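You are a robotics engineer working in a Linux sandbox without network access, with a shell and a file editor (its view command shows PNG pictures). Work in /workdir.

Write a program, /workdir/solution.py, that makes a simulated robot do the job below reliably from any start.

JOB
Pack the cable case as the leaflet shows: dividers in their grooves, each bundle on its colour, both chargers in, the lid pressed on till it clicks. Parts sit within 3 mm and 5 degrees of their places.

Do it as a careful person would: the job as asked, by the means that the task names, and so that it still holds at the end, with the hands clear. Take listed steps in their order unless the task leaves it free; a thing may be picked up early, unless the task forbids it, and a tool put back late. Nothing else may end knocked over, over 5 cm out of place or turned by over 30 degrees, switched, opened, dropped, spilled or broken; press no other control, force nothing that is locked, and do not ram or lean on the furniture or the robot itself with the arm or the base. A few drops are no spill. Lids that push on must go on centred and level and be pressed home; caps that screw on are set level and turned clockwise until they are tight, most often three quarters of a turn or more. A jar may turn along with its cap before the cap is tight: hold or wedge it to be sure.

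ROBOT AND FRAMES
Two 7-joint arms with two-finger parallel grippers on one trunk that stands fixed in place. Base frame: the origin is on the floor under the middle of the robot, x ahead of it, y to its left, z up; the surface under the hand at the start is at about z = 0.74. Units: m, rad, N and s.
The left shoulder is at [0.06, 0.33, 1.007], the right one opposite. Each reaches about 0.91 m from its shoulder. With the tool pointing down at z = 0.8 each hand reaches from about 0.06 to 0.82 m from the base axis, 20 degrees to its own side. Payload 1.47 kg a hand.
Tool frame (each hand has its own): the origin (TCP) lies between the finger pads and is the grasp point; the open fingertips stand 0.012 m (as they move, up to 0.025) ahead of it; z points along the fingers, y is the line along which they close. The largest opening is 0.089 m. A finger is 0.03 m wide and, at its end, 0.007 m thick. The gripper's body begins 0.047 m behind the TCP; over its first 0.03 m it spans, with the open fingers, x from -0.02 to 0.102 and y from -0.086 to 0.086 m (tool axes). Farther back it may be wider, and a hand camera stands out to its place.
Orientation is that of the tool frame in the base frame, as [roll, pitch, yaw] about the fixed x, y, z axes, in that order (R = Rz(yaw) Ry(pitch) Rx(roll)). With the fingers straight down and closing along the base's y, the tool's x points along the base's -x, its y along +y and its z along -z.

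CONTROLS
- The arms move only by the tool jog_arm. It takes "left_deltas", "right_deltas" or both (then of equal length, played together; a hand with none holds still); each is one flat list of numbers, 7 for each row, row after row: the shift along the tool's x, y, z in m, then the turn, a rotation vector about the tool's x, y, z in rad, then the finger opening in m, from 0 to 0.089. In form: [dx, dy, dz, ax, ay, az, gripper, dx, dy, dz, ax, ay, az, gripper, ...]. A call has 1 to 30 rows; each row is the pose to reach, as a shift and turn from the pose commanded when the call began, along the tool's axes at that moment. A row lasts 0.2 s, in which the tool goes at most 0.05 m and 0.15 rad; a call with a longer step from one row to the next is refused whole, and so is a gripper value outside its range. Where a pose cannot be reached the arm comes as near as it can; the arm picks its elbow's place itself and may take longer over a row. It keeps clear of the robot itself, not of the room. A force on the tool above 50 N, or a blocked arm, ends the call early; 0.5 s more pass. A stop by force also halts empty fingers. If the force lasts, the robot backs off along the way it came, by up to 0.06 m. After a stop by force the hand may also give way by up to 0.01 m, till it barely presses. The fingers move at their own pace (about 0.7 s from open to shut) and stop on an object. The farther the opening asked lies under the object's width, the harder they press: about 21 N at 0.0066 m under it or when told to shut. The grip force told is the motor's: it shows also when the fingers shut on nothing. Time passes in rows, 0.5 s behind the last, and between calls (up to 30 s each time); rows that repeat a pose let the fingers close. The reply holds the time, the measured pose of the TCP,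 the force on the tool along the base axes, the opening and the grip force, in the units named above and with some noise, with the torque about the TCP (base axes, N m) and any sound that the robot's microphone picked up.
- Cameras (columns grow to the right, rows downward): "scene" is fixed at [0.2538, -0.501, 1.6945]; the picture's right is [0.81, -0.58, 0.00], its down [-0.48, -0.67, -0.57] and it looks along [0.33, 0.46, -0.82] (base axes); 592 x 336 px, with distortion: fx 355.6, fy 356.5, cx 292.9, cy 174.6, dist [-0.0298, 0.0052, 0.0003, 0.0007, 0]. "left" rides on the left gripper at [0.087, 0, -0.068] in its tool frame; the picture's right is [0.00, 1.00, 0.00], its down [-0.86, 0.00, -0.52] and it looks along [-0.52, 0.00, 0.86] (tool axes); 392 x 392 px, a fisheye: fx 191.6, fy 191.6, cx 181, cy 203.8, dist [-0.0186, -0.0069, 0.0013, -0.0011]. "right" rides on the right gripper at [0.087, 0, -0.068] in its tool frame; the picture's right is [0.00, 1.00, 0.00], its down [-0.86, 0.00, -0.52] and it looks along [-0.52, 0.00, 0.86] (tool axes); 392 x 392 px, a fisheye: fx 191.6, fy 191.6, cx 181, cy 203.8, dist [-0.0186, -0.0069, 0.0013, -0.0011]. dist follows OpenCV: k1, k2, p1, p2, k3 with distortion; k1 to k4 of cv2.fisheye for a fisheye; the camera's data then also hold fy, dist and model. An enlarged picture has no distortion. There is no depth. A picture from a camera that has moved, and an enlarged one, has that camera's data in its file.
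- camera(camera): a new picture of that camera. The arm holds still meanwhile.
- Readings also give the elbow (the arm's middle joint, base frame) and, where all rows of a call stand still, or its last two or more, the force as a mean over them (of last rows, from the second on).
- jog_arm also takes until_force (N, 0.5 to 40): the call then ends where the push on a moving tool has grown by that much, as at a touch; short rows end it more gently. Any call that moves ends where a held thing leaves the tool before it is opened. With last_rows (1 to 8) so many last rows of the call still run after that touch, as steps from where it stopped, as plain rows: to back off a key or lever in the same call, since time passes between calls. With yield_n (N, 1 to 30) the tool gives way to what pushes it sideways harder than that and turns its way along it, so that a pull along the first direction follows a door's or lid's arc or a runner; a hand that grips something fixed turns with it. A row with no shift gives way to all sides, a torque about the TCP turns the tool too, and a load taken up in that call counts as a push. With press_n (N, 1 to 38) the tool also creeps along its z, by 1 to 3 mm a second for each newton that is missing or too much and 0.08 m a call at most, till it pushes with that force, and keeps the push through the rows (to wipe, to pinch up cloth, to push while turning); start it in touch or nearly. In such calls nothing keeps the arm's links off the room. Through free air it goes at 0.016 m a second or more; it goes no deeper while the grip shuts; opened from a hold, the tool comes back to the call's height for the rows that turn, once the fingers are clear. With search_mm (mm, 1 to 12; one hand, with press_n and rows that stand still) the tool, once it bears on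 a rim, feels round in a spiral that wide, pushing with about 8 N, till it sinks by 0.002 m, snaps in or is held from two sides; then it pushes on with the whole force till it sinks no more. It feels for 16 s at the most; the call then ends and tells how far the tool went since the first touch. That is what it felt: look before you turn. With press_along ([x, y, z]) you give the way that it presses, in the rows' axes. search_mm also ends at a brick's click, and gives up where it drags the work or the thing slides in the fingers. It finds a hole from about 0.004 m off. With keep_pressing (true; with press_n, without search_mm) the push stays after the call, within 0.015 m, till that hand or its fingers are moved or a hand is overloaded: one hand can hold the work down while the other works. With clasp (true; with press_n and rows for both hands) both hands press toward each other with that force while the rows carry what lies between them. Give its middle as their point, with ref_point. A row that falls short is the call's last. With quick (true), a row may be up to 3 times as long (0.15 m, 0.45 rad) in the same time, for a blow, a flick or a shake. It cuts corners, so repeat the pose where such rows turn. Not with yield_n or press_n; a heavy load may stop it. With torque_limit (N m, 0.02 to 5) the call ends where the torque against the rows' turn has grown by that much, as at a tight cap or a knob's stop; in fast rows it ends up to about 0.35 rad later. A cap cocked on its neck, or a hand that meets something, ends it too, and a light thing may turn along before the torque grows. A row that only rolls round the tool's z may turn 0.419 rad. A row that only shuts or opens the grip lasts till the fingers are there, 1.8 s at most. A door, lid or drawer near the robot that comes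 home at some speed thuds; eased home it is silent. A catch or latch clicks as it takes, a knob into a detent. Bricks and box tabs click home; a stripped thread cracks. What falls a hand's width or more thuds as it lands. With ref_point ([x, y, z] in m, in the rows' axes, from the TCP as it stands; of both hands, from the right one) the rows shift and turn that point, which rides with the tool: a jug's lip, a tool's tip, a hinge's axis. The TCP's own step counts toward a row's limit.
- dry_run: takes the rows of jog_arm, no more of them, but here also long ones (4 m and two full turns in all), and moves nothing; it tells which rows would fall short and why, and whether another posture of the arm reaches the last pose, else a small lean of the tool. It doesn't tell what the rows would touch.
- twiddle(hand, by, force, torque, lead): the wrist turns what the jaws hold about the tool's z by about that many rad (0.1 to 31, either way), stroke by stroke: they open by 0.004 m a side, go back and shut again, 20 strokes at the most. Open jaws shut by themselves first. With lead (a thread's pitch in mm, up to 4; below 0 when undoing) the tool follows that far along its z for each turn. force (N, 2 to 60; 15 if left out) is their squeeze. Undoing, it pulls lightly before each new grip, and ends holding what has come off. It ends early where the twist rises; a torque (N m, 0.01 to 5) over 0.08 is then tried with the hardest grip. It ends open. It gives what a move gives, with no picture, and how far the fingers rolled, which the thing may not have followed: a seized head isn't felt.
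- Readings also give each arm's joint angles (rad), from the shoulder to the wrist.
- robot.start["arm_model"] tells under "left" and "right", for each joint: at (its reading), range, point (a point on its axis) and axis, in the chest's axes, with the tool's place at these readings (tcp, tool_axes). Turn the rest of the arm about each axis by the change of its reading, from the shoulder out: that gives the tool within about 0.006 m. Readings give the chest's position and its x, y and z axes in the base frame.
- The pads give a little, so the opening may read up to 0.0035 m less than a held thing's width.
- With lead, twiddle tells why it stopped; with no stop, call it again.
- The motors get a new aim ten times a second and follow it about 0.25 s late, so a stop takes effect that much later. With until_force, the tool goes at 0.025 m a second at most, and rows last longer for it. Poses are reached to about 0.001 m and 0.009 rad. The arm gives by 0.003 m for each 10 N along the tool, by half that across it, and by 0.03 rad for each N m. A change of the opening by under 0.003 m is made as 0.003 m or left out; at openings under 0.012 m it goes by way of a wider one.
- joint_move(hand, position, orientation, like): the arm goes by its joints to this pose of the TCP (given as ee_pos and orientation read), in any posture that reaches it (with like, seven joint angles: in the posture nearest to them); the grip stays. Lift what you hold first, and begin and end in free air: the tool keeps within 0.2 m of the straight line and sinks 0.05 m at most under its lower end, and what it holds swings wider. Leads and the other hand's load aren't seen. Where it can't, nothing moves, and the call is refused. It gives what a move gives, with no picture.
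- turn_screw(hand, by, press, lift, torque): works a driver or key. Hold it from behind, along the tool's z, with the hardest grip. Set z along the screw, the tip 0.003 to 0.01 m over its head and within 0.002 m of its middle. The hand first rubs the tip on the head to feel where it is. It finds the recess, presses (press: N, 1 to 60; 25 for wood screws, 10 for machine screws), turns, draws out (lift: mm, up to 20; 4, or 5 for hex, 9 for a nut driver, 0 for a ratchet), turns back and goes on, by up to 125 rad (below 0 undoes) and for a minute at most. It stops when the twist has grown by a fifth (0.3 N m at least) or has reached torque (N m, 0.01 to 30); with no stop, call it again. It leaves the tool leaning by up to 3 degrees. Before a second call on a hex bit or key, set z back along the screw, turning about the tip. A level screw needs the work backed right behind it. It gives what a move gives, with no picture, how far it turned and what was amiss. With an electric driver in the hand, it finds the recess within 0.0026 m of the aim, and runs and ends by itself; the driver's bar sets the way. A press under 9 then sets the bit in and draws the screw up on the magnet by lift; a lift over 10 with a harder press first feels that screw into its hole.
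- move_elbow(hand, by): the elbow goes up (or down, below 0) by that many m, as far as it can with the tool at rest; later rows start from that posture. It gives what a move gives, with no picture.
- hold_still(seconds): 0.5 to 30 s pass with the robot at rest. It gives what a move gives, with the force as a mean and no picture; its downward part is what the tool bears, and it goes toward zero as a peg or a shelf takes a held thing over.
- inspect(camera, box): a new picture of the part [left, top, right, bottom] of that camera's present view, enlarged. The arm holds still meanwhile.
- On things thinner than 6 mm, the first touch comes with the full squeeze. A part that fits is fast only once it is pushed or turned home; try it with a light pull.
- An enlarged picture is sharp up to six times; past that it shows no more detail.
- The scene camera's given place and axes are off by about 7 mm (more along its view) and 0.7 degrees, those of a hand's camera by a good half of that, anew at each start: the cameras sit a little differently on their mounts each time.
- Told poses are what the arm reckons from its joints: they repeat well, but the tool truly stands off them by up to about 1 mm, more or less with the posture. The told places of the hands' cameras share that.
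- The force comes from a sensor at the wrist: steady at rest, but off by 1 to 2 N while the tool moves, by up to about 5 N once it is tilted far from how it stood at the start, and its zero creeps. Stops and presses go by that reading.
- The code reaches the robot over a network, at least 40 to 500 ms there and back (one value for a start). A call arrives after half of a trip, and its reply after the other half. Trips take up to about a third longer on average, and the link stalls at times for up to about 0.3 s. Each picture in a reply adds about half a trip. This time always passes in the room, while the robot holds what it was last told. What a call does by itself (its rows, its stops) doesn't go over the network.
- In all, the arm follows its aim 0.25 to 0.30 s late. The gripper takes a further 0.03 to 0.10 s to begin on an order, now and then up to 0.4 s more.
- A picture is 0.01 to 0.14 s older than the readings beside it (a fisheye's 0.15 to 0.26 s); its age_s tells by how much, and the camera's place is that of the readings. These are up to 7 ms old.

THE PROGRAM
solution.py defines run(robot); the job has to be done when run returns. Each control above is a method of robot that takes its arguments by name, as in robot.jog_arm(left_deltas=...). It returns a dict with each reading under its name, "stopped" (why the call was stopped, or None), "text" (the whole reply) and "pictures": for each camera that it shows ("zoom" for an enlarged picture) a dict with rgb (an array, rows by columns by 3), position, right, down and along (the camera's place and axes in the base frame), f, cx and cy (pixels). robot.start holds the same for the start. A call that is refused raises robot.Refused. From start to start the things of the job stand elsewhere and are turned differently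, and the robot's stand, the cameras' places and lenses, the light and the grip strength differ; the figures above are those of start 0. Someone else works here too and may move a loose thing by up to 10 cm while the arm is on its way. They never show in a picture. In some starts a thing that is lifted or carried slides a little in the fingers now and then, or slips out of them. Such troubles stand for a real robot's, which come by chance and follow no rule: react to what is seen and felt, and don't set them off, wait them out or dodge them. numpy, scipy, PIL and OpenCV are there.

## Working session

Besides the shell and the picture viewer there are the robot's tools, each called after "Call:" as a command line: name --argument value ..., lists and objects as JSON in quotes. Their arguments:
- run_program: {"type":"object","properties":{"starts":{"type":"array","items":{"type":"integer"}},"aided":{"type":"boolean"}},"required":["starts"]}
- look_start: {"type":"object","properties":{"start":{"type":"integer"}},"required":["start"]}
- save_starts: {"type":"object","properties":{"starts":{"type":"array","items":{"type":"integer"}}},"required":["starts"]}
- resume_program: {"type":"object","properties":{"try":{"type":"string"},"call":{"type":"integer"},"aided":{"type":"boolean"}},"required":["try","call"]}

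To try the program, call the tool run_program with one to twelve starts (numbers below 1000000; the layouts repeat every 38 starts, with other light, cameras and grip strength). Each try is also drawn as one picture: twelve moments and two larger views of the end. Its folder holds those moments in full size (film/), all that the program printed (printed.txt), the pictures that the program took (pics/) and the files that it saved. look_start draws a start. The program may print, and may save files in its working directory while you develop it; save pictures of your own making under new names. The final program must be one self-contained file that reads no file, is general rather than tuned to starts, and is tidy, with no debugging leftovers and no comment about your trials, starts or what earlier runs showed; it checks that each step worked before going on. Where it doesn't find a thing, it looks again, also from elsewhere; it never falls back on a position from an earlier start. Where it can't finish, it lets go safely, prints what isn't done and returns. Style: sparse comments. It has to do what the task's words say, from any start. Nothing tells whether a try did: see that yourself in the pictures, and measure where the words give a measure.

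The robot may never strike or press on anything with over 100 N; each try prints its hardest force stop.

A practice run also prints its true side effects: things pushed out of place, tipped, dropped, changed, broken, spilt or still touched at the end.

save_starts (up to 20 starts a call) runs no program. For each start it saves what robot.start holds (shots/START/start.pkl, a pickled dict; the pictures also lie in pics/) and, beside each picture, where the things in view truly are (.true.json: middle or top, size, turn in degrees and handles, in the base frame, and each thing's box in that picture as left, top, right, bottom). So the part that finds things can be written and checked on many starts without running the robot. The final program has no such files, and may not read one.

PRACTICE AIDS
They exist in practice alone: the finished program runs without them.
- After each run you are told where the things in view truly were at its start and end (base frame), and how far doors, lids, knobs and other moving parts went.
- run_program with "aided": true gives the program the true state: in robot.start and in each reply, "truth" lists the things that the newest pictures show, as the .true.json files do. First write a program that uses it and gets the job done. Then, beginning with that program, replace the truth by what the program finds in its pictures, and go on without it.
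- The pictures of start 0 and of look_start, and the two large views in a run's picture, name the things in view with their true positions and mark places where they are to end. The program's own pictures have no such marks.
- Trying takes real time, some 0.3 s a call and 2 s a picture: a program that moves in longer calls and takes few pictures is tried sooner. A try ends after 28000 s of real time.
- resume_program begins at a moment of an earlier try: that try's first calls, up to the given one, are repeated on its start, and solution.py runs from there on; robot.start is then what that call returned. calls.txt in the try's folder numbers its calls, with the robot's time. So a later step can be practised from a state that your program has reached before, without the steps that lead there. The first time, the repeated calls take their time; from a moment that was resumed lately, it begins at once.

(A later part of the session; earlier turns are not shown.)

```bash
cd /workdir && cat src/p_job.py src/q_pack.py
```

```text
# The job.

LOOKOUTS = np.array([(0.05, -0.275), (-0.08, -0.24), (0.15, -0.22), (0.15, 0), (-0.1, 0), (0.08, 0.31), (-0.06, 0.3),
                     (0.12, 0.42)])
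ROLLS = (0, 4, -4, 8, -8, 12, -12, 17, -17)
HALF_TURNS = (np.eye(4), turn(z=np.pi))
HELD = (3 * MM, 0.5 * MM, 1.5 * MM, 0.004, 0.03, 0.01)


@dataclass
class Grasp:
    """How a thing is taken: hold is the tool's pose in its frame, seat its goal in the case's frame."""

    thing: np.ndarray
    hold: np.ndarray
    seat: np.ndarray
    arm: Arm = None

    @property
    def carried(self):
        return self.arm.tool @ inv(self.hold)


def pinches(spot, yaws, leans, rolls=(0,), width=0.0):
    """Holds at a spot, the best first."""
    pairs = sorted(itertools.product(leans, rolls), key=lambda pair: leans.index(pair[0]) + abs(pair[1]) / 3)
    return [pinch(spot, yaw, lean * DEG, roll * DEG, width) for lean, roll in pairs for yaw in yaws]


class Bench:
    """Looking, reaching and gripping at the work place."""

    def __init__(self, robot):
        self.robot = robot
        self.arms = [Arm(robot, side, self.has_room) for side in ("left", "right")]
        self.case = self.origin = self.grasp = self.gap = None
        self.outline = case_outline()

    def nearest(self, point):
        return sorted(self.arms, key=lambda arm: norm(arm.shoulder - point))

    def use(self, arm):
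        """Sends the other arm home."""
        for other in self.arms:
            if other is not arm and distance(other.aim, other.home) > 0.01:
                other.travel(other.home)
        self.case = level((*self.case[:2, 3], arm.height), yaw_of(self.case))

    def has_room(self, points):
        """Whether points are clear of the leaflet and the wall."""
        if self.origin is None:
            return True
        x, y, z = apply(inv(self.origin), points).T
        return (x < 0.273 + 0.55 * z).all() and (y < 0.54).all()

    def inspect(self, point, away, radius=None, sides=(0.0,), arm=None):
        """The arm that looked at a point from above, and its view for each step to the side."""
        for lean, arm in itertools.product((11, 21, 31, 41, 51, 1), [arm] if arm else self.nearest(point)[:1]):
            poses = [arm.vantage(point, away, lean * DEG) @ shift(y=side) for side in sides]
            if arm.reaches(*poses):
                self.use(arm)
                arm.gap, views = 0.0, []
                for pose in poses:
                    arm.travel(pose)
                    views.append(arm.look(point, radius) if radius else arm.look())
                return arm, views
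        raise Setback("a place could not be looked at")

    def off_limits(self, chart):
        """The cells of a chart that show the case or lie beside the work place."""
        x, y, _ = np.moveaxis(apply(inv(self.origin), chart.points), -1, 0)
        return over_case(chart, self.case) | (x > 0.268) | (y < -0.388) | (y > 0.535)

    def search(self, blobs, expected, height, pitch):
        """Yields what blobs() finds on the work place, seen from one lookout after another."""
        for x, y in sorted(LOOKOUTS, key=lambda lookout: norm(lookout - expected)):
            arm, (view,) = self.inspect(apply(self.origin, (x, y, 0)), 0.27)
            centre = self.origin @ shift(0.01, y, arm.height - self.origin[2, 3] + height)
            chart = Chart(view, centre, 0.27, 0.28, pitch)
            yield from blobs(chart, self.off_limits(chart))

    def find_case(self, arm):
        for x, y in ((0, 0), (-0.05, 0.1), (-0.05, -0.1)):
            view = self.inspect(apply(self.origin, (x, y, 0)), 0.29, arm=arm)[1][0]
            rough = spot_case(view, arm.height)
            if rough is not None and (case := fit_case(view, rough, self.outline, 14 * MM)) is not None:
                self.case = case
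                return
        raise Setback("the case was not found")

    def hover(self, arm, pose_on_case):
        """Goes to a pose over the case, wherever that now stands, and returns the view from there."""
        for _ in range(4):
            if not arm.reaches(self.case @ pose_on_case):
                raise Setback("the case is out of reach")
            arm.travel(self.case @ pose_on_case)
            view = arm.look()
            before, case = self.case, fit_case(view, self.case, self.outline, 7 * MM)
            if case is None:
                self.find_case(arm)
                continue
            self.case = case
            if distance(before, case) < 4 * MM:
                return view
        raise Setback("the case could not be sighted")

    def prepare(self):
        views = [arm.view(arm.picture) for arm in self.arms]
        for arm in self.arms:
            arm.swing(arm.home)
        looks = itertools.chain(views, (arm.look() for arm in self.arms))
        self.case = next((pose for view in looks if (pose := spot_case(view, self.arms[0].height)) is not None), None)
        if self.case is None:
            raise Setback("the case was not found")
        self.origin = self.case
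        for arm in self.arms:
            self.persist(self.calibrate, arm)
        self.origin = self.case

    def calibrate(self, arm):
        """Finds the case's height by touch, then the camera's mount from several views of the case."""
        self.use(arm)
        arm.gap, arm.mount = 0.0, arm.told_mount
        outward = np.r_[(place_of(self.case) - arm.shoulder)[:2], 0]
        station = place_of(self.case) - outward * max(0, 1 - 0.62 / norm(outward)) + (0, 0, 0.15)
        bearing, views = arm.bearing(shift(*station)), []
        for side, twist in ((0.08, 0), (0, -2), (0, 0), (0, 2), (-0.08, 0)):
            arm.travel(level(station, bearing) @ shift(y=side) @ hand(twist))
            views.append(arm.look())
        pose = spot_case(views[2], arm.height)
        if pose is None:
            raise Setback("the case was not found")
        self.case = pose = slide_to_edges(views[2], pose, self.outline, 14 * MM, 0.07, 2 * MM)
        touches = {colour: pinch(pose @ shift(-0.01, LANES[colour], FLOOR)) for colour in (3, 2, 1, 4)}
        colour = next((colour for colour in touches if arm.reaches(touches[colour])), 1)
        arm.travel(raised(touches[colour], 0.045))
        if not arm.feel(raised(touches[colour], 0.012), pace=4 * MM) or arm.feel(raised(touches[colour], -0.012)):
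            raise Setback("the case's floor was not felt")
        height = apply(arm.tool, (0, 0, finger_length(0) - 0.6 * MM))[2] - FLOOR
        views.append(arm.look())
        arm.rise(0.03)
        spread = (10 * MM, 10 * MM, 0.2 * MM, 0.001, 0.001, 0.03)
        reaches = np.array([9, 7, 5, 3, 2, 1.5, 1, 1]) * MM
        pose, mount, share = fit(views, raised(pose, height - pose[2, 3]), self.outline, spread, reaches,
                                 (5 * MM,) * 3 + (0.008,) * 3)
        if share < 0.6:
            raise Setback("the views of the case disagree")
        arm.mount, arm.height, self.case = arm.mount @ mount, height, level((*pose[:2, 3], height), yaw_of(pose))

    def plan(self, grasps):
        """The first of the grasps with which an arm can both take the thing and seat it, or None."""
        for grasp in grasps:
            for arm in self.nearest(place_of(grasp.thing)):
                if (arm.reaches(grasp.thing @ grasp.hold, spare=6 * MM)
                        and arm.reaches(self.case @ grasp.seat @ grasp.hold, spare=0.03)):
                    grasp.arm = arm
                    return grasp
        return None

    def take(self, grasp, sight, gap, widths):
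        """Takes a thing. sight(arm, pose) gives its pose as seen from just above it, or None."""
        arm = grasp.arm
        self.use(arm)
        arm.gap = gap
        for _ in range(3):
            arm.travel(raised(grasp.thing @ grasp.hold, 0.04))
            before, seen = grasp.thing, sight(arm, grasp.thing)
            if seen is None or not arm.reaches(seen @ grasp.hold):
                raise Setback("it is no longer where it was")
            grasp.thing = seen
            if distance(before, seen) < 5 * MM:
                break
        goal = grasp.thing @ grasp.hold
        arm.move(raised(goal, 0.025))
        if not arm.feel(goal, force=4, pace=2.5 * MM):
            raise Setback("the fingers met something")
        arm.grip(0.0)
        self.grasp, self.gap = grasp, gap
        if not widths[0] < arm.opening < widths[1]:
            raise Setback(f"the grip read {arm.opening:.4f} m")
        arm.move(raised(goal, 0.012), raised(goal, 0.045), pace=0.012)
        if not widths[0] < arm.opening < widths[1]:
            raise Setback("it slipped while it was lifted")

    def release(self, gap):
        self.grasp.arm.grip(gap)
        self.grasp = None

    def probe(self, arm, stroke, offsets, force=3.0):
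        """Tries stroke(offset), a pose above an opening and one in it, until the way is free."""
        for offset in offsets:
            above, inside = stroke(offset)
            arm.move(above, pace=6 * MM)
            if arm.feel(inside, force):
                return offset
            self.check_hold()
        arm.move(above, pace=6 * MM)
        raise Setback("it did not go in")

    def check_hold(self):
        if self.grasp.arm.opening < 1.2 * MM:
            raise Setback("it slipped out of the fingers")

    def recover(self):
        """Puts what is held back where it came from and raises the hands."""
        grasp, self.grasp = self.grasp, None
        if grasp and grasp.arm.opening > 1.2 * MM:
            goal = grasp.thing @ grasp.hold
            if distance(grasp.arm.aim, goal) > 0.005:
                grasp.arm.travel(raised(goal, 0.03))
                grasp.arm.feel(goal, pace=2 * MM)
            grasp.arm.grip(self.gap)
        for arm in self.arms:
            arm.rise(max(CRUISE - arm.aim[2, 3], 0))

    def persist(self, action, *arguments, tries=4):
        for remaining in reversed(range(tries)):
            try:
                return action(*arguments)
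            except (Setback, self.robot.Refused) as trouble:
                print(f"{action.__name__}: {trouble}")
                self.recover()
                if not remaining:
                    raise Setback(str(trouble)) from trouble


class Packer(Bench):
    """The steps of the leaflet."""

    def set_divider(self, groove):
        seat = shift(0, GROOVES[groove], FLOOR)
        for rough in self.search(divider_blobs, (0.05, -0.275), 34 * MM, MM):
            grasp = self.plan(
                Grasp(rough @ end, hold, seat @ way)
                for hold in pinches(shift(-0.004, 0, 0.013), (0,), (15, 22, 8, 30, 0))
                for end in HALF_TURNS for way in HALF_TURNS
            )
            if grasp:
                break
        else:
            raise Setback("no divider was found")

        def sight(arm, pose):
            view = arm.look(apply(pose, (0.03, 0, DIVIDER_TOP)), 0.06)
            return sight_divider(view, raised(pose, arm.height + 3 * MM - pose[2, 3]), 10 * MM)

        self.take(grasp, sight, 0.016, (1.5 * MM, 4.5 * MM))
        self.insert_divider(grasp)
        self.release(0.014)
        grasp.arm.rise(0.05)
        view = grasp.arm.look(apply(self.case @ seat, (0, 0, DIVIDER_TOP)), 0.08)
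        if refine(view, self.case @ seat, divider_outline, 2 * MM, LYING, 0.5) is None:
            raise Setback("the divider is not in its grooves")

    def insert_divider(self, grasp):
        """Puts the end under the camera into its groove, swings the other end in and lowers both."""
        arm, slope, depth = grasp.arm, 4.5 * DEG, 5.5 * MM

        def pose(sunk, tilt, along, side=0.0, swing=0.0):
            corner = self.case @ grasp.seat @ shift(DIVIDER_END + along, side, RIM - FLOOR - sunk)
            return corner @ turn(z=-swing / (2 * DIVIDER_END)) @ turn(y=tilt) @ shift(-DIVIDER_END) @ grasp.hold

        self.hover(arm, inv(self.case) @ pose(-0.012, slope, 0))
        view = arm.look(apply(grasp.carried, (0.045, 0, DIVIDER_TOP)), 0.04)
        if (seen := sight_divider(view, grasp.carried, 8 * MM)) is None:
            raise Setback("the divider was not seen in the fingers")
        seen = fit([view], seen, divider_outline, (0.2 * MM, MM, 0, 0.002, 0, 0.01), np.array([1.5, 1, 0.8]) * MM)[0]
        note('div', change_of(inv(grasp.carried) @ seen)[[0, 1, 5]] * 1000)
        grasp.hold, unloaded = inv(seen) @ arm.tool, arm.support
        side = self.probe(arm, lambda side: [pose(sunk, slope, -1.2 * MM, side) for sunk in (-3 * MM, depth)],
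                          np.array([0, 0.5, -0.5, 0.1, 1, -1, -0.2, 1.5, -1.5]) * MM)
        tilt = 3.3 * DEG
        for attempt, swing in enumerate(np.array([0, 0.9, -0.9, 1.8, -1.8, 0.9, -0.9, 2.7, -2.7]) * MM):
            along = min(0.2 + 0.25 * attempt, 1.2) * MM
            arm.follow([pose(depth, tilt, along, side, swing)])
            if arm.support < unloaded + 2 and arm.feel(pose(depth, 0, along, side, swing), force=2.5):
                if arm.support < unloaded + 1.2:
                    self.robot.probes.append('abcdefghi'[attempt])
                    break
            tilt = tilt_of(arm.aim @ inv(grasp.hold)) + (arm.support - unloaded - 2.5) * 0.15 * DEG
        else:
            raise Setback("the divider did not find its second groove")
        floor = raised(arm.aim, depth - (RIM - FLOOR))
        arm.feel(raised(floor, 4 * MM), force=6, pace=2.5 * MM)
        arm.feel(raised(floor, -3 * MM), force=6)
        if arm.tool[2, 3] > floor[2, 3] + 2.2 * MM:
            raise Setback("the divider stuck in its grooves")

    def free_spots(self):
        """Poses on the bare table in front of the board, x along the table."""
        view = self.inspect(apply(self.origin, (-0.15, 0, 0)), 0.27)[1][0]
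        for y in (0, 0.06, -0.06, 0.12, -0.12, 0.18, -0.18):
            spot = self.origin @ shift(-0.15, y, TABLE - self.origin[2, 3]) @ turn(z=np.pi / 2)
            chart = Chart(view, spot, 0.08, 0.045, 3 * MM)
            red, green, blue = chart.rgb[chart.seen].T
            if chart.seen.mean() > 0.8 and ((red > green) & (green > 1.15 * blue) & (blue > 0.35 * red)).mean() > 0.99:
                yield spot

    def set_aside(self, thing, holds, follow_up, sight, gap, widths):
        """Moves a thing to a free spot, turned so that follow_up(pose) offers a grasp that works."""
        places = (spot @ turn(z=yaw * DEG) for spot in self.free_spots() for yaw in (0, 180, 25, -25, 155, -155))
        places = list(itertools.islice((place for place in places if self.plan(follow_up(place))), 6))
        grasp = self.plan(Grasp(thing, hold, inv(self.case) @ place)
                          for hold in holds for place in places)
        if grasp is None:
            raise Setback("it lies out of reach")
        place = self.case @ grasp.seat
        self.take(grasp, sight, gap, widths)
        grasp.arm.travel(raised(place @ grasp.hold, 0.02))
        grasp.arm.feel(raised(place @ grasp.hold, -4 * MM), pace=1.5 * MM)
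        self.release(gap)
        grasp.arm.rise(0.05)
        return place

    def examine_bundle(self, colour, centre):
        views = self.inspect(centre, 0.175, 0.08, (0.045, -0.045))[1]
        return measure_bundle(views, colour, centre, self.off_limits)

    def find_bundle(self, colour):
        def blobs(chart, ignore):
            return (place_of(box) for _, box in bundle_blobs(chart, colour, ignore))

        for centre in self.search(blobs, (0.08, 0.31), 13 * MM, 1.3 * MM):
            if (bundle := self.examine_bundle(colour, centre)) is not None:
                return bundle
        raise Setback(f"the {COLOURS[colour]} bundle was not found")

    def lay_bundle(self, colour):
        seat, tip = shift(0, LANES[colour], FLOOR), TIPS[colour]

        def plug_grasps(bundle):
            """Only the fingers' lower corners take the plug, so that they fit into the lane."""
            for lean in np.array([30, 25, 35, 20, 40]) * DEG:
                corner = tip[0] - 0.7 * MM + 0.02 * (lean - 30 * DEG)
                hold = pinch(shift(corner + 0.015 * np.cos(lean), 0.85 * tip[1], tip[2] - 5.9 * MM), 0, lean)
                yield Grasp(bundle, hold, seat)

        def sight(arm, pose):
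            view = arm.look(apply(pose, (0, 0, 0.015)), 0.072)
            trace = trace_bundle(view, colour, apply(pose, (0, 0, 0.015)), self.off_limits)
            if trace is None:
                return None
            tip_height, loop_height = apply(pose, [tip, LOOPS[colour]])[:, 2]
            seen = bundle_pose(colour, at_height(view, trace[0], tip_height), at_height(view, trace[2], loop_height))
            return seen if distance(seen, pose) < 6 * MM else None

        bundle = self.find_bundle(colour)
        if tilt_of(bundle) > 40 * DEG:
            raise Setback("the bundle lies upside down")
        if (grasp := self.plan(plug_grasps(bundle))) is None:
            holds = pinches(shift(0.0055, 0, 0.007), (0, np.pi), (0, 10, 20, 30), ROLLS)
            place = self.set_aside(bundle, holds, plug_grasps, sight, 0.038, (0.017, 0.03))
            bundle = self.examine_bundle(colour, apply(place, (0, 0, 0.013)))
            if bundle is None or (grasp := self.plan(plug_grasps(bundle))) is None:
                raise Setback("the bundle did not stay as it was set down")
        self.take(grasp, sight, 0.021, (9.5 * MM, 13 * MM))
        self.lower_bundle(grasp, colour)

    def lower_bundle(self, grasp, colour):
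        arm, tip = grasp.arm, TIPS[colour]
        other_lane = shift(0, LANES[(2, 3, 4, 1, 2)[colour]], RIM + 0.014)
        self.hover(arm, other_lane @ grasp.hold)
        carried = grasp.carried
        view = arm.look(apply(carried, (0, 0, 0.015)), 0.068)
        chart = Chart(view, carried @ shift(z=0.015), 0.08, 0.04, 0.7 * MM)
        blob, _ = next(bundle_blobs(chart, colour, ~chart.within(carried, 0.075, 0.032)), (None, None))
        if blob is None:
            raise Setback("the bundle was not seen in the fingers")
        loop = chart.middle(blob & (chart.x > 2 * MM))
        seen = bundle_pose(colour, apply(carried, tip), loop)
        seen = shift(*loop - apply(seen, LOOPS[colour])) @ seen
        note('bundle', change_of(inv(carried) @ seen)[[0, 1, 5]] * 1000)
        hold = inv(seen) @ arm.tool
        corner, back = apply(hold, [(-0.015, 0, 0.025), (-0.015, 0, 0.008)])
        squeeze = corner[1] - np.clip(corner[1], -0.8 * MM, 0.8 * MM)
        goal = (self.case @ grasp.seat @ shift(0.035 + np.clip(-0.063 - back[0], 0, 2 * MM), 0, 0.5 * MM)
                @ turn(z=squeeze / 0.08) @ shift(-0.035) @ hold)
        arm.move(raised(goal, 0.04))
        self.probe(arm, lambda offset: (raised(shift(*offset) @ goal, 0.036), shift(*offset) @ goal),
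                   np.array([(0, 0, 0), (0.8, 0, 0), (0.5, 0.8, 0), (0.5, -0.8, 0)]) * MM)
        self.release(arm.opening + 2.6 * MM)
        arm.rise(0.016, pace=4 * MM)
        arm.gap = 0.03
        arm.rise(0.03)

    def seat_charger(self, pocket):
        seat = shift(0, BAY, FLOOR) @ HALF_TURNS[pocket] @ shift(-0.0393)

        def holds(leans, rolls):
            return pinches(shift(0.001, 0, 0.012), (0, np.pi), leans, rolls, 0.036)

        def grasps(charger, leans=(0, 10, 20)):
            return (Grasp(charger, hold, seat) for hold in holds(leans, (0,)))

        def examine(centre):
            return measure_charger(self.inspect(centre, 0.175, 0.06, (0.045, -0.045))[1], centre, self.off_limits)

        def sight(arm, pose):
            view = arm.look(apply(pose, (0, 0, 0.012)), 0.05)
            return refine(view, pose, charger_outline, 7 * MM, (3 * MM, 3 * MM, MM, 0.03, 0.03, 0.05), 0.6)

        for box in self.search(charger_blobs, (0.05, -0.275), 16 * MM, 1.5 * MM):
            if (charger := examine(place_of(box))) is not None:
                break
        else:
            raise Setback("no charger was found")
        if (grasp := self.plan(grasps(charger))) is None:
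            place = self.set_aside(charger, holds((0, 10, 20, 30), ROLLS), lambda pose: grasps(pose, (0,)),
                                   sight, 0.052, (0.034, 0.043))
            charger = examine(apply(place, (0, 0, 0.016)))
            if charger is None or (grasp := self.plan(grasps(charger))) is None:
                raise Setback("the charger did not stay as it was set down")
        self.take(grasp, sight, 0.046, (0.034, 0.038))
        self.lower_charger(grasp)

    def lower_charger(self, grasp):
        arm = grasp.arm
        self.hover(arm, raised(grasp.seat @ grasp.hold, 0.04))
        view = arm.look(apply(grasp.carried, (0, 0, 0.012)), 0.045)
        seen = refine(view, grasp.carried, charger_outline, 2 * MM, HELD, 0.5)
        if seen is None:
            raise Setback("the charger was not seen in the fingers")
        grasp.hold = inv(seen) @ arm.tool
        goal = self.case @ grasp.seat @ grasp.hold
        arm.move(raised(goal, 0.036))
        arm.feel(raised(goal, 0.021), pace=3 * MM)
        offsets = np.array([(0, 0), (0, 0.6), (0, -0.6), (0.8, 0), (-0.8, 0), (0.8, 1), (-0.8, -1), (0.8, -1), (-0.8, 1)])
        self.probe(arm, lambda offset: [shift(*offset, z) @ goal for z in (0.02, 3 * MM)], offsets * MM)
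        arm.feel(raised(arm.aim, -7 * MM), force=4)
        width = arm.opening
        for slack in (1.7, 2.0, 2.3):
            arm.grip(0.0)
            arm.grip(width + slack * MM)
            if arm.squeeze < 1.5:
                break
        self.grasp = None
        arm.rise(0.016, pace=3 * MM)
        arm.gap = 0.046
        arm.rise(0.03)

    def close_lid(self):
        seat = shift(z=RIM) @ turn(z=np.pi / 2)
        for rough in self.search(lid_blobs, (0.15, 0), LID_TOP, 2 * MM):
            grasp = self.plan(
                Grasp(rough @ end, hold, seat @ way)
                for hold in pinches(shift(z=LID_TOP + 2 * MM), (0,), (10, 0, 20, 30, 40), ROLLS[:7])
                for end in HALF_TURNS for way in HALF_TURNS if (rough @ end)[:3, 0] @ (self.case @ seat @ way)[:3, 0] > -0.1
            )
            if grasp:
                break
        else:
            raise Setback("the lid was not found")

        def sight(arm, pose):
            return refine(arm.look(), raised(pose, arm.height - pose[2, 3]), lid_outline, 12 * MM, LYING, 0.55)

        self.take(grasp, sight, 0.034, (0.014, 0.018))
        arm = grasp.arm
        arm.move(raised(grasp.thing @ grasp.hold, 0.012))
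        seen = refine(arm.look(), grasp.carried, lid_outline, 2 * MM, (3 * MM, MM, MM, 0.05, 0.01, 0.01), 0.5)
        if seen is None:
            raise Setback("the lid was not seen in the fingers")
        grasp.hold = inv(seen) @ arm.tool

        def pose(sunk, tilt, gap):
            corner = grasp.seat @ shift(*LID_HALF + gap, -sunk)
            return corner @ turn(-3 * DEG * tilt, 1.2 * DEG * tilt) @ shift(*-LID_HALF) @ grasp.hold

        self.hover(arm, pose(-0.025, 0, 0))
        depth = 4.5 * MM
        self.probe(arm, lambda gap: [self.case @ pose(sunk, 1, gap) for sunk in (-4 * MM, depth)], (2.5 * MM, 4 * MM))
        self.probe(arm, lambda gap: [self.case @ pose(depth, tilt, gap) for tilt in (1, 0)],
                   np.array([-1.2, -2, -3]) * MM, force=4)
        top = arm.aim
        for travel in (0.012, 0.02, 0.028):
            arm.feel(raised(top, -travel), force=35, pace=2 * MM)
            if clicked := any(sound in arm.reply["text"] for sound in ("snap", "click")):
                break
        arm.follow([top])
        self.release(0.034)
        arm.rise(0.06)
        if not clicked:
            raise Setback("the lid did not click")

    def pack(self):
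        self.prepare()
        for groove in reversed(range(4)):
            self.persist(self.set_divider, groove)
            self.outline = case_outline(range(groove, 4))
        self.outline = case_outline(range(4), patches=False)
        for colour in range(5):
            self.persist(self.lay_bundle, colour)
        for pocket in range(2):
            self.persist(self.seat_charger, pocket)
        self.persist(self.close_lid)
        for arm in self.arms:
            arm.travel(arm.home)
```

```bash
cd /workdir && cat src/b_case.py src/c_divider.py src/d_bundle.py src/e_charger.py src/f_lid.py; cat dev/rec.py dev/run.py dev/load.py dev/tr.sh; ls runs | tail -5; ls runs/029*
```

```text
# The case. Its origin is the middle of its underside; y runs from the charger bay to the red lane.

COLOURS = ("purple", "blue", "green", "yellow", "red")
HUES = ((272, 28), (212, 18), (128, 26), (52, 11), (4, 14))
CONTRASTS = np.array([(0.3, -1, 0.7), (-1, 0.1, 0.9), (-0.7, 1, -0.3), (0.55, 0.45, -1), (1, -0.5, -0.5)])
BLUISH, WHITISH = np.array([(-0.3, 0.1, 1.0), (0.4, 0.2, 0.5)])
FLOOR, RIM = 4 * MM, 36 * MM
LANES = (-57.9 + 46 * np.arange(5)) * MM
GROOVES = (-35.1 + 46 * np.arange(4)) * MM
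BAY = -116.3 * MM
PATCH_EDGES = np.vstack([
    loop(rectangle(-58 * MM, 58 * MM, y - 16 * MM, y + 16 * MM, FLOOR), weights, 7 * MM)
    for y, weights in zip(LANES, CONTRASTS)
])
OUTER_EDGES = loop(rectangle(-70, 70, -155, 155, 36) * MM, BLUISH, 5 * MM)
INNER_EDGES = np.vstack([
    loop(rectangle(-64, 64, y0, y1, 36)[::-1] * MM, BLUISH, 5 * MM) for y0, y1 in ((-149, -83.6), (-79.5, 149))
])


def colour_mask(rgb, colour):
    hue, saturation, value = cv2.split(cv2.cvtColor(rgb / 255, cv2.COLOR_RGB2HSV))
    middle, width = HUES[colour]
    least = (0.2, 0.36, 0.38, 0.5, 0.4)[colour]
    return (np.abs((hue - middle + 180) % 360 - 180) < width) & (saturation > least) & (value > 0.07)


def whiteness(rgb):
    return np.maximum(2 * rgb.min(-1) - rgb.max(-1), 0)


def case_outline(grooves=(), patches=True):
    """The edges of the case with dividers in these grooves."""
    def outline(view, pose):
        eye = apply(inv(pose), view.eye)
        facing = np.cross(INNER_EDGES[:, 3:6], eye - INNER_EDGES[:, :3])[:, 2] < -8 * MM
        edges = [OUTER_EDGES, INNER_EDGES[facing]]
        for y in GROOVES[list(grooves)]:
            far = np.sign(y - eye[1])
            edges.append(edge(*[(x * far, y + 1.9 * MM * far, RIM) for x in (0.06, -0.06)], WHITISH, 5 * MM))
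        if patches:
            floor = PATCH_EDGES[:, :3]
            mouth = floor + (eye - floor) * (RIM - FLOOR) / (eye[2] - FLOOR)
            clear = (np.abs(mouth[:, 0]) < 62 * MM) & (mouth[:, 1] > -78 * MM) & (mouth[:, 1] < 147 * MM)
            for y in GROOVES[list(grooves)]:
                clear &= (floor[:, 1] - y) * (mouth[:, 1] - y) > 3.5 * MM * np.abs(floor[:, 1] - y)
            edges.append(PATCH_EDGES[clear])
        return np.vstack(edges)

    return outline


def spot_case(view, height):
    """The case's rough pose from its row of five colours, or None."""
    chart = Chart(view, shift(0.55, 0, height + FLOOR), 0.4, 0.65, 4 * MM)
    maps = [cv2.blur(np.float32(colour_mask(chart.rgb, k) & chart.seen), (5, 5)) for k in range(5)]
    best = 0, None
    for yaw in np.arange(0, 360, 4) * DEG:
        score = 0
        for share, y in zip(maps, LANES):
            total = 0
            for x in (-0.044, -0.015, 0.015, 0.044):
                rows, columns, _ = apply(turn(z=yaw), (x, y, 0)) / chart.pitch
                total = total + cv2.warpAffine(share, np.float32([[1, 0, -columns], [0, 1, -rows]]), share.shape[::-1])
            score = score + np.sqrt(total / 4) / 5
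        if score.max() > best[0]:
            x, y, _ = chart.points[score >= score.max() - 1e-3].mean(0)
            best = score.max(), level((x, y, height), yaw)
    return best[1] if best[0] > 0.62 else None


def lanes_agree(view, pose):
    votes = []
    for colour, y in enumerate(LANES):
        points = apply(pose, [(x, y + side, 0.018) for x in np.linspace(-0.04, 0.04, 9) for side in (-0.007, 0.007)])
        points = points[view.sees(points)]
        if len(points) > 8:
            votes.append(np.argmax(CONTRASTS @ view.sample(view.project(points)[None])[0].mean(0)) == colour)
    return 2 * sum(votes) >= len(votes)


def fit_case(view, pose, outline, reach):
    """The case's pose near a guess, or None."""
    found = refine(view, pose, outline, reach, LYING, 0.4)
    if found is None or not lanes_agree(view, found):
        return None
    return level((*found[:2, 3], pose[2, 3]), yaw_of(found))


def over_case(chart, case):
    """The cells of a chart in which the case is seen."""
    return np.any([
        (np.abs(apply(inv(case), at_height(chart.view, chart.points, case[2, 3] + z))[..., :2]) < (0.072, 0.157)).all(-1)
        for z in (RIM, RIM / 2, 0)
    ], axis=0)


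# A divider. Its origin is the middle of its lower edge; x runs along it.

DIVIDER_END, DIVIDER_TOP = 66.5 * MM, 31 * MM
DIVIDER = corners((-DIVIDER_END - 0.2 * MM, -1.7 * MM, 0), (DIVIDER_END + 0.2 * MM, 1.7 * MM, DIVIDER_TOP))


def divider_outline(view, pose):
    return silhouette(view, pose, DIVIDER, BLUISH, 1.3 * MM)


def divider_blobs(chart, ignore):
    """The poses of the standing dividers in a chart drawn at the height of their tops."""
    white = whiteness(chart.rgb) * (chart.seen & ~ignore)
    bright = cv2.dilate(white, np.ones((round(24 * MM / chart.pitch) | 1,) * 2))
    ridge = white - cv2.morphologyEx(white, cv2.MORPH_OPEN, np.ones((round(30 * MM / chart.pitch) | 1,) * 2))
    for blob in chart.blobs((white > 0.62 * bright) & (ridge > 0.5 * chart.view.rgb.mean()), 200e-6):
        pose, length, width = chart.box(blob)
        if 122 * MM < length < 150 * MM and width < 22 * MM:
            away = -np.sign(apply(inv(pose), chart.view.eye)[1])
            yield pose @ shift(0, away * max(width / 2 - 2.5 * MM, 0), -DIVIDER_TOP)


def sight_divider(view, pose, reach):
    """A standing divider's pose from its top, seen from just above, or None. The end at +x sets its x."""
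    chart = Chart(view, pose @ shift(z=DIVIDER_TOP), DIVIDER_END - reach, reach, 0.25 * MM)
    white = whiteness(chart.rgb) * chart.seen
    ridge = white - cv2.morphologyEx(white, cv2.MORPH_OPEN, np.ones((1, 41)))
    rows = (ridge.max(1) > 0.25 * view.rgb.mean()) & (chart.x[:, 0] > 0.015)
    if rows.sum() < 60:
        return None
    weights = np.clip(ridge / ridge.max(1, keepdims=True).clip(1) - 0.4, 0, 0.2)[rows]
    slope, side, _, _ = theilslopes((weights * chart.y[rows]).sum(1) / weights.sum(1), chart.x[rows, 0], method="joint")
    pose = pose @ level((0, side, 0), slope)
    chart = Chart(view, pose @ shift(DIVIDER_END - 5 * MM, 0, DIVIDER_TOP), reach + 5 * MM, 0.9 * MM, 0.1 * MM)
    profile = gaussian_filter1d(whiteness(chart.rgb).mean(1), 2)
    fall = np.argmax(profile < 0.72 * np.minimum(profile[:30].mean(), np.roll(profile, 25)))
    if fall < 30 or abs(slope) > 0.15:
        return None
    end = fall - 10 + np.argmin(np.gradient(profile)[fall - 10:fall + 10])
    return pose @ shift(chart.x[end, 0] - 5 * MM)


# A bundle. Its origin is the middle of its underside; the small plug lies on top at the -x end.
# By colour: the middles of the plug's tip and of the far loop.

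TIPS = np.array([(-53.0, side, 23.4) for side in (-3.4, 0.3, 2.2, 1.8, -2.4)]) * MM
LOOPS = np.array([(28.6, -1.3, 15), (29.4, 1.0, 15), (28.4, 0.5, 15), (30.3, 0.7, 15), (28.2, -0.6, 15)]) * MM


def bundle_blobs(chart, colour, ignore):
    """The bundle-sized patches of a colour, each with its box."""
    chroma = np.ptp(chart.rgb, axis=2) * (colour_mask(chart.rgb, colour) & chart.seen & ~ignore)
    mask = chroma > 0.45 * np.sort(chroma, axis=None)[-round(200e-6 / chart.pitch**2)]
    for blob in chart.blobs(chart.clean(chart.clean(mask, 3 * MM, 1.3 * MM), 9 * chart.pitch), 900e-6):
        blob = binary_fill_holes(blob)
        pose, length, width = chart.box(blob)
        if 75 * MM < length < 135 * MM and 18 * MM < width < 52 * MM:
            yield blob, pose


def find_tip(view, pose, colour, reach_x, reach_y):
    """The plug's metal tip near a pose whose x points into the plug: its middle and its contrast."""
    chart = Chart(view, pose, reach_x + 12 * MM, reach_y + 12 * MM, 0.33 * MM)
    white = np.log(whiteness(chart.rgb) + 25)
    white[~chart.seen] = np.percentile(white, 10)
    inside = chart.average(white, 0, 0, 4.5 * MM, 5.5 * MM)
    around = np.max([chart.average(white, *np.array(box) * MM)
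                     for box in ((0, 7.5, 5, 2), (0, -7.5, 5, 2), (-7.5, 0, 2, 6), (7.5, 0, 3, 6))], axis=0)
    body = chart.average(colour_mask(chart.rgb, colour) & chart.seen, 9 * MM, 0, 6 * MM, 7 * MM)
    score = (inside - around) * np.minimum(2 * body, 1) * chart.within(pose, reach_x, reach_y)
    best = np.unravel_index(score.argmax(), score.shape)
    if score[best] < 0.15:
        return None, 0.0
    near = chart.within(shift(*chart.points[best] - place_of(pose)) @ pose, 6 * MM, 6.5 * MM)
    return chart.middle(near & (white > 0.5 * (inside + around)[best])), score[best]


def trace_bundle(view, colour, centre, ignore):
    """A bundle near a point as one view shows it: its plug's tip and the middles of its two loops."""
    chart = Chart(view, shift(*centre), 0.1, 0.1, 0.7 * MM)
    for blob, box in bundle_blobs(chart, colour, ignore(chart)):
        ends = [box, box @ turn(z=np.pi)]
        tips = [find_tip(view, end @ shift(-0.056, 0, 0.006), colour, 12 * MM, 16 * MM) for end in ends]
        end, (tip, _) = max(zip(ends, tips), key=lambda pair: pair[1][1])
        if tip is not None:
            loops = [chart.middle(blob & chart.within(end @ shift(x), half, 0.03))
                     for x, half in ((-0.02, 0.022), (0.05, 0.048))]
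            return tip, *loops
    return None


def bundle_pose(colour, tip, loop):
    """The pose of an upright bundle with its plug's tip and its far loop at these places."""
    def sighting(start, end):
        x, y, z = end - start
        return level(start, np.arctan2(y, x)) @ turn(y=-np.arctan2(z, np.hypot(x, y)))

    return sighting(tip, loop) @ inv(sighting(TIPS[colour], LOOPS[colour]))


def measure_bundle(views, colour, centre, ignore):
    """A bundle's pose from two views of a point near it, or None. One that is not upright has its roll."""
    traces = [trace_bundle(view, colour, centre, ignore) for view in views]
    if any(trace is None for trace in traces):
        return None
    (tip, miss), (near, _), (far, _) = (crossing(views, points) for points in zip(*traces))
    if miss > 2.5 * MM or abs(norm(far - tip) - 0.083) > 0.009:
        return None
    axis = level((near + far) / 2, np.arctan2(*(far - near)[1::-1]))
    _, side, rise = apply(inv(axis), tip) - (0, 0, near[2] - far[2])
    if rise > -2 * MM and abs(side) < max(rise, 0) + 6 * MM:
        return bundle_pose(colour, tip, far)
    return axis @ turn(x=np.arctan2(-side, rise)) @ shift(-0.005, 0, -0.014)


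# A charger. Its origin is the middle of its body's underside; the prongs point along x.

CHARGER = np.vstack([
    corners(-half, half) + (0, 0, 11.5 * MM)
    for half in np.array([(21, 15.5, 9), (18.5, 18, 8.5), (18.5, 15, 11.5)]) * MM
])


def charger_outline(view, pose):
    return silhouette(view, pose, CHARGER, BLUISH, 2.5 * MM)


def charger_blobs(chart, ignore):
    white = cv2.medianBlur(whiteness(chart.rgb), 3) * (chart.seen & ~ignore)
    mask = white > 0.6 * np.sort(white, axis=None)[-round(500e-6 / chart.pitch**2)]
    for blob in chart.blobs(chart.clean(mask, 3 * MM, 12 * MM), 700e-6):
        pose, length, width = chart.box(blob)
        if 30 * MM < length < 62 * MM and 24 * MM < width < 56 * MM:
            yield pose


def prong_contrast(view, pose):
    chart = Chart(view, pose @ shift(0.031, 0, 0.013), 4 * MM, 14 * MM, 0.25 * MM)
    profile = chart.rgb.mean(0)
    ridge = np.minimum(*(norm(profile - np.roll(profile, side, 0), axis=1) for side in (-10, 10)))
    ridge = np.minimum(ridge, np.roll(ridge, -51))[np.abs(chart.y[0] + 6.35 * MM) < 3.5 * MM]
    return ridge.max() / view.rgb.mean()


def measure_charger(views, centre, ignore):
    """A charger's pose from two views of a point near it, or None."""
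    boxes = []
    for view in views:
        chart = Chart(view, shift(*centre), 0.07, 0.07, MM)
        blobs = charger_blobs(chart, ignore(chart))
        boxes.append(min(blobs, key=lambda box: norm(place_of(box) - centre), default=None))
        if boxes[-1] is None:
            return None
    x, y, z = crossing(views, [place_of(box) for box in boxes])[0]
    guesses = [level((x, y, np.clip(z - centre[2], -0.01, 0.01) + centre[2] - 0.016), yaw_of(boxes[0]) + k * np.pi / 2)
               for k in range(2)]
    spread, reaches = (4 * MM, 4 * MM, 5 * MM, 0.15, 0.15, 0.15), np.array([5, 4, 3, 2, 1.5, 1, 0.8]) * MM
    pose, _, share = max((fit(views, guess, charger_outline, spread, reaches) for guess in guesses), key=lambda r: r[2])
    ends = [pose, pose @ turn(z=np.pi)]
    contrasts = [sum(prong_contrast(view, end) for view in views) for end in ends]
    return ends[np.argmax(contrasts)] if share > 0.55 and max(contrasts) > 2 * min(contrasts) else None


# The lid. Its origin is the middle of its lower edge; its handle runs along x.

LID_HALF, LID_TOP = np.array([158.5, 73.5]) * MM, 11.5 * MM
LID = corners((*-LID_HALF, 0), (*LID_HALF, LID_TOP))


def lid_outline(view, pose):
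    return silhouette(view, pose, LID, BLUISH, 5 * MM)


def lid_blobs(chart, ignore):
    rgb = cv2.blur(chart.rgb, (5, 5))
    greyness = whiteness(rgb) / (rgb.max(2) + 1)
    for least in np.arange(0.4, 0.9, 0.025):
        for blob in chart.blobs(chart.clean((greyness > least) & ~ignore, 0, 40 * MM), 0.03):
            pose, length, width = chart.box(blob)
            if abs(length - 2 * LID_HALF[0]) < 25 * MM and abs(width - 2 * LID_HALF[1]) < 22 * MM:
                yield pose @ shift(z=-LID_TOP)


import pickle, sys, traceback
np.set_printoptions(precision=2, suppress=True, linewidth=200)
class Recorder:
    def __init__(s, robot):
        s.r, s.start, s.Refused, s.log, s.last, s.n, s.arms, s.tag = robot, robot.start, robot.Refused, [], robot.start, 0, {}, None
    def __getattr__(s, name):
        def call(**kw):
            s.n += 1
            r = getattr(s.r, name)(**kw); s.last = {**s.last, **r}
            if name in ('camera', 'inspect'):
                h = kw['camera']; p = dict(r['pictures']['zoom' if name == 'inspect' else h])
                p['rgb'] = cv2.imencode('.png', p['rgb'])[1]
                stack = [f.name for f in traceback.extract_stack()[:-1]]
                e = dict(n=s.n, side=h, pic=p, stack=stack[stack.index('run') + 1:] if 'run' in stack else stack, truth=r.get('truth'), clock=s.last['clock'], tag=s.tag)
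                if h != 'scene':
                    T = s.arms[h].tool
                    e.update(tool=T, opening=s.arms[h].opening, mount=s.arms[h].mount, height=getattr(s.arms[h], 'height', None), case=s.job.case)
                s.log.append(e)
            return r
        return call
    def things(s, name): return [t for t in s.last['truth'] if t['name'] == name]
    def dump(s): pickle.dump(s.log, open('log.pkl', 'wb'))
    def attach(s, job):
        s.job = job; s.arms = {a.side: a for a in job.arms}
class Watch(Recorder):
    """Logs the true state: slides in the hand, stops, results."""
    ref = None
    def __getattr__(s, name):
        inner = Recorder.__getattr__(s, name)
        def call(**kw):
            r = inner(**kw); g = s.job.grasp if 'job' in s.__dict__ else None
            if name in ('jog_arm', 'joint_move'):
                h = kw.get('hand') or ('left' if 'left_deltas' in kw else 'right')
                T = shift(*r[h + '_ee_pos']); T[:3, :3] = Rotation.from_euler('xyz', r[h + '_orientation']).as_matrix()
                heard = [l for l in r['text'].split('\n') if 'heard' in l]
                s.trace.write(f"{s.n} t{r['clock']} {[f.name for f in traceback.extract_stack()[:-1] if f.name not in ('follow','call','persist','pack','run','<module>')][-3:]} {h} {(apply(inv(s.job.case), place_of(T)) * 1000).round(1) if s.job.case is not None else ''} F{r[h + '_force']} el{r[h + '_elbow'][1]:.2f},{r[h + '_joint angles'][2]:.1f} op{r[h + '_opening']} g{r[h + '_grip_force']} {(r['stopped'] or '').replace('the force on the tool changed by as much as was asked','TOUCH').split(';')[0]} {heard or ''}\n")
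                if r['stopped'] and 'as much as was asked' not in r['stopped']: print('  #', s.n, r['stopped'][:90])
                extra = [l for l in r['text'].split('\n') if l.split(':')[0] not in r and 'heard' not in l and 'stopped' not in l]
                if extra: s.trace.write(f'      X {extra}\n')
                if heard and 'snap' not in heard[0]: print('  #', s.n, heard)
                if g and r.get('truth'):
                    c = apply(T @ inv(g.hold), (0, 0, 0.013)); t = min([t for t in r['truth'] if 'yaw' in t] or [dict(centre=(0,0,0),name='',yaw=0,tilt=0)], key=lambda t: norm(c - t['centre']) + (t['name'] in ('cable case', 'green work board')))
                    p = apply(inv(T), t['centre']) * 1000
                    s.trace.write(f"      {t['name']} in tool {p.round(1)} yaw {t['yaw']} tilt {t['tilt']}\n")
                    if s.ref is None or s.ref[0] is not g: s.ref = [g, p, 0]
                    s.ref[2] += 1
                    if norm(p - s.ref[1]) > 4.6:
                        if s.ref[2] > 1: print('  # slid', s.n, t['name'], (p - s.ref[1]).round(0), 'tilt', t['tilt'], 'op', r[h + '_opening'])
                        s.ref[1] = p
            return r
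        return call
def verdict(truth):
    """Errors of the parts from their places, in the true case's frame."""
    c = [t for t in truth if t['name'] == 'cable case']
    if not c: c = [t for t in truth if t['name'] == 'case lid']
    if not c: return 'no case'
    c = c[0]; yaw = (c['yaw'] + 180) % 180 - 90; C = level((*c['centre'][:2], 0.748), np.radians(yaw)); out = []
    for t in truth:
        if 'yaw' not in t: continue
        p = apply(inv(C), t['centre']) * 1000; a = t['yaw'] - yaw
        if abs(p[0]) > 75 or abs(p[1]) > 160: continue
        if t['name'] == 'case divider': d = p - (0, GROOVES[np.abs(GROOVES * 1000 - p[1]).argmin()] * 1000, 19.5); a = (a + 90) % 180 - 90
        elif t['name'] == 'cable bundle': d = p - (0, LANES[np.abs(LANES * 1000 - p[1]).argmin()] * 1000, 17)
        elif t['name'] == 'travel charger': d = p - (31 * np.sign(p[0]), BAY * 1000, 15.3); a = (a - 90 * np.sign(p[0]) + 180) % 360 - 180
        elif t['name'] == 'case lid': d = p - (0, 0, 43); a = a % 180 - 90
        else: continue
        out.append(f"{t['name'].split()[1][:3]}({d[0]:.0f},{d[1]:.0f},{d[2]:.0f},{a:.0f},t{t['tilt']})" + ('!!' if norm(d) > 2.9 or abs(a) > 4 or t['tilt'] > 4 else '') if norm(d) > 2.2 or abs(a) > 3 or t['tilt'] > 3 else '')
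    return f"{len(out)}: " + ' '.join(filter(None, out)).replace('-0,', '0,')
def note(*a): W.trace.write('   note ' + ' '.join(map(str, a)) + '\n')
def run(robot):
    global W
    W = R = Watch(robot); R.trace = open('trace.txt', 'w'); job = Packer(R); R.attach(job)
    probe = job.probe
    rec = job.recover
    def recover(*a): print('  # at', R.n); return rec(*a)
    job.recover = recover
    def counted(arm, stroke, offsets, force=3.0):
        n = R.n; r = probe(arm, stroke, offsets, force); R.trace.write(f'   probe {(R.n - n) // 2}\n'); R.probes.append((R.n - n) // 2); return r
    job.probe = counted; R.probes = []
    try: MAIN(job, R)
    except Setback as e: print('GAVE UP', e)
    finally:
        R.dump(); R.trace.close(); print('probes', ''.join(map(str, R.probes)))
        if R.last.get('truth'): print(verdict(R.r.camera(camera='scene')['truth']))
def MAIN(job, R): job.pack()
import pickle,json,time,glob,sys,os
for _f in sorted(glob.glob('/workdir/src/*.py')): exec(compile(open(_f).read(),_f,'exec'))
from PIL import Image
np.set_printoptions(precision=2,suppress=True,linewidth=200)
def things(s):
    T=json.load(open(f'/workdir/shots/{s}/pics/000_scene.true.json'))['things']
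    for h in('left','right'):
        for t in json.load(open(f'/workdir/shots/{s}/pics/000_{h}.true.json'))['things']:
            if not any(u['centre']==t['centre'] for u in T): T.append(t)
    return T
def show(im,name='/tmp/a.png'): Image.fromarray(np.clip(im,0,255).astype(np.uint8)).save(name)
def sheet(ims,cols,name='/tmp/a.png'):
    h=max(i.shape[0] for i in ims); w=max(i.shape[1] for i in ims); out=np.zeros((h*((len(ims)+cols-1)//cols),w*cols,3),np.uint8)
    for k,i in enumerate(ims): out[k//cols*h:k//cols*h+i.shape[0],k%cols*w:k%cols*w+i.shape[1]]=np.clip(i,0,255)
    show(out,name)
def log(run):
    L=pickle.load(open(glob.glob(f'/workdir/runs/{run}*/log.pkl')[0],'rb'))
    for e in L:
        e['pic']['rgb']=cv2.imdecode(e['pic']['rgb'],1); e['kind']=e['tag'][0] if isinstance(e['tag'],tuple) else e['tag']
    return L
NOMINAL=frame((0.08655,0,-0.068),[(0,1,0),(-0.8557,0,-0.5174),(-0.5174,0,0.8557)])
def view_of(e,mount=None):
    m=e['mount'] if mount is None else mount
    return View(e['pic'],e['tool'],e['opening'],m if norm(m[:3,3])>0.05 else NOMINAL@m)
def lit(im,g=0.7): return (255*(np.clip(im,0,255)/255)**g).astype(np.uint8)
def label(im,t): im=im.copy(); cv2.putText(im,str(t),(2,12),0,0.42,(255,255,0)); return im
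def dots(im,uv,c=(255,0,255),k=1):
    for u in uv: cv2.circle(im,tuple(int(round((a+.5)*k-.5)) for a in u),0,c,-1)
    return im
RUNS=['020_start%d'%s for s in (4,8,12,23,27,29,35,66,70)]
def true_pose(t,d=0): return level((*t['centre'][:2],t['centre'][2]-t['size'][2]/2),np.radians(t['yaw']+d))
#!/bin/bash
# tr.sh run from to
awk -v a=$2 -v b=$3 '/^[0-9]/{n=$1} n>=a && n<=b' /workdir/runs/$1*/trace.txt | sed -e "s/[\']//g" -e 's/stopped in row/row/' -e 's/ (\(left\|right\) hand)//' -e 's/\[[a-zA-Z_]*, \([a-z_]*\), \([a-z_]*\)\]/\1.\2/' | awk '/^[0-9]/{printf "\n%s",$0;next}{sub(/^ +(case |cable |travel )?/," | ");sub(/in tool /,"");printf "%s",$0}END{print ""}' | tr -s ' ' | cut -c1-200
029_start15
029_start27
029_start3
029_start35
029_start6
runs/029_start15:
calls.txt
film
film.png
log.pkl
pics
printed.txt
solution.py
trace.txt

runs/029_start27:
calls.txt
film
film.png
log.pkl
pics
printed.txt
solution.py
trace.txt

runs/029_start3:
calls.txt
film
film.png
log.pkl
pics
printed.txt
solution.py
trace.txt

runs/029_start35:
calls.txt
film
film.png
log.pkl
pics
printed.txt
solution.py
trace.txt

runs/029_start6:
calls.txt
film
film.png
log.pkl
pics
printed.txt
solution.py
trace.txt
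```

```bash
cd /workdir && cat runs/029_start3/printed.txt | head -30; dev/tr.sh 029_start3/ 215 250 2>/dev/null | head -50 || true
```

```text
  # slid 235 cable bundle [-9. -8.  6.] tilt 27 op 0.0116
  # slid 236 cable bundle [-13.  -1.   7.] tilt 33 op 0.0116
  # slid 244 cable bundle [-4.  6.  2.] tilt 36 op 0.0112
  # slid 245 cable bundle [ 6.  1. -2.] tilt 29 op 0.0112
lay_bundle: the bundle was not seen in the fingers
  # at 247
  # slid 298 cable bundle [ 3. -3. -3.] tilt 15 op 0.0116
seat_charger: the fingers met something
  # at 464
seat_charger: the fingers met something
  # at 482
seat_charger: the fingers met something
  # at 500
seat_charger: the fingers met something
  # at 518
GAVE UP the fingers met something
probes 1a1b1b1a111111
10: bun(-2,2,0,0,t0) bun(-2,2,0,2,t0)
```

```bash
cd /workdir && sed -i 's#/workdir/runs/$1\*/trace.txt#$(ls -d /workdir/runs/$1 2>/dev/null || ls -d /workdir/runs/$1* | head -1)/trace.txt#' dev/tr.sh && dev/tr.sh 029_start3 222 250; sed -n 222,240p runs/029_start3/calls.txt | cut -c1-260
```

```text
223 t315.1 move.play right [-237.3 -13.8 117.7] F[-0.2, 0.4, 0.5] el-0.36,0.0 op0.0208 g0.0 
224 t318.3 travel.swing right [-151.1 -55.5 116.8] F[-0.8, 0.8, 1.1] el-0.33,-0.0 op0.0208 g0.1 
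225 t319.5 move.play right [-151.2 -56.1 79.3] F[-0.5, 0.7, 1.1] el-0.31,-0.0 op0.0208 g0.0 
227 t320.6 move.play right [-152. -57.2 64.2] F[-0.7, 1.0, 1.2] el-0.31,-0.0 op0.0208 g0.0 
228 t323.4 take.feel right [-151.9 -56.6 39.9] F[-0.7, 0.8, 1.0] el-0.30,-0.0 op0.0208 g0.1 
229 t324.4 take.grip right [-151.9 -56.6 39.9] F[-0.6, 0.9, 1.1] el-0.30,-0.0 op0.0112 g26.0 
230 t326.4 move.play right [-151.7 -57.4 84.7] F[-0.7, 0.9, 0.7] el-0.32,-0.0 op0.0112 g25.7 | bundle [28.1 0.6 58.2] yaw 90.0 tilt 1
231 t327.6 move.play right [-152.1 -56.9 117.6] F[-0.6, 0.8, 0.8] el-0.33,-0.0 op0.0112 g25.4 | bundle [27.2 0.1 58.5] yaw 90.0 tilt 1
233 t332.5 swing.play right [-137.5 -51.3 108.4] F[-0.5, 0.6, 0.3] el-0.32,0.1 op0.0112 g26.4 | bundle [27.3 0.2 58.6] yaw 75.0 tilt 15
234 t337.3 swing.play right [-105.1 -28.1 105.4] F[-2.0, 0.4, 0.7] el-0.30,0.1 op0.0112 g26.0 | bundle [27.3 -1.8 58.6] yaw 49.0 tilt 23
235 t342.1 swing.play right [-70.5 22.7 111.4] F[-3.9, -0.8, 1.6] el-0.27,0.1 op0.0116 g26.1 | bundle [19.1 -7.7 64.1] yaw 26.0 tilt 27
236 t347.0 swing.play right [-54.8 74.3 117.5] F[-4.3, -0.3, 2.3] el-0.25,-0.0 op0.0116 g25.8 | bundle [ 5.8 -8.4 70.6] yaw 13.0 tilt 33
237 t348.4 swing.play right [-53.8 80.8 117.6] F[-3.7, -0.2, 1.9] el-0.24,-0.0 op0.0116 g25.9 | bundle [ 4.7 -7.4 71.3] yaw 12.0 tilt 34
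238 t349.4 move.play right [-53. 80.4 97.4] F[-1.1, 0.4, 1.3] el-0.24,-0.0 op0.0116 g26.5 | bundle [ 3.4 -6.7 71.6] yaw 11.0 tilt 35
240 t350.6 move.play right [-53.1 80.1 117.2] F[-0.6, -0.1, 0.2] el-0.24,-0.0 op0.0116 g25.8 | bundle [ 3.7 -7.2 71.5] yaw 11.0 tilt 35
241 t353.0 travel.swing right [-63.1 -35.5 199.4] F[-0.3, 0.5, 0.4] el-0.31,0.0 op0.0116 g25.0 | bundle [ 2.5 -7.7 71. ] yaw 45.0 tilt 54
242 t354.0 move.play right [-63.1 -35.1 199.2] F[-0.3, 0.5, 0.3] el-0.31,0.0 op0.0116 g25.9 | bundle [ 2.2 -7.3 70.8] yaw 45.0 tilt 54
244 t357.9 travel.swing right [-53.3 79.9 117.4] F[-0.4, -1.1, 0.0] el-0.21,-0.0 op0.0112 g26.2 | bundle [ 1.9 -2.5 72.9] yaw -3.0 tilt 36
245 t359.7 move.play right [-52.9 80.1 96.8] F[-0.5, -0.2, 0.4] el-0.20,-0.0 op0.0112 g26.0 | bundle [ 8.3 -1.9 71.2] yaw -4.0 tilt 29
248 t361.1 move.play right [-53.3 80.6 117. ] F[-0.3, -0.1, 0.1] el-0.21,-0.0 op0.0112 g25.6 
250 t366.0 swing.play right [-78.2 35.2 114.8] F[-0.2, 1.3, 0.0] el-0.24,0.1 op0.0112 g25.8 
222 314.0 s inspect
223 315.1 s jog_arm
224 318.3 s joint_move
225 319.5 s jog_arm
226 319.5 s inspect
227 320.6 s jog_arm
228 323.4 s jog_arm
229 324.4 s jog_arm
230 326.4 s jog_arm
231 327.6 s jog_arm
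232 332.5 s jog_arm
233 337.3 s jog_arm
234 342.1 s jog_arm
235 347.0 s jog_arm
236 348.4 s jog_arm
237 349.4 s jog_arm
238 349.4 s camera
239 350.6 s jog_arm
240 353.0 s joint_move
```

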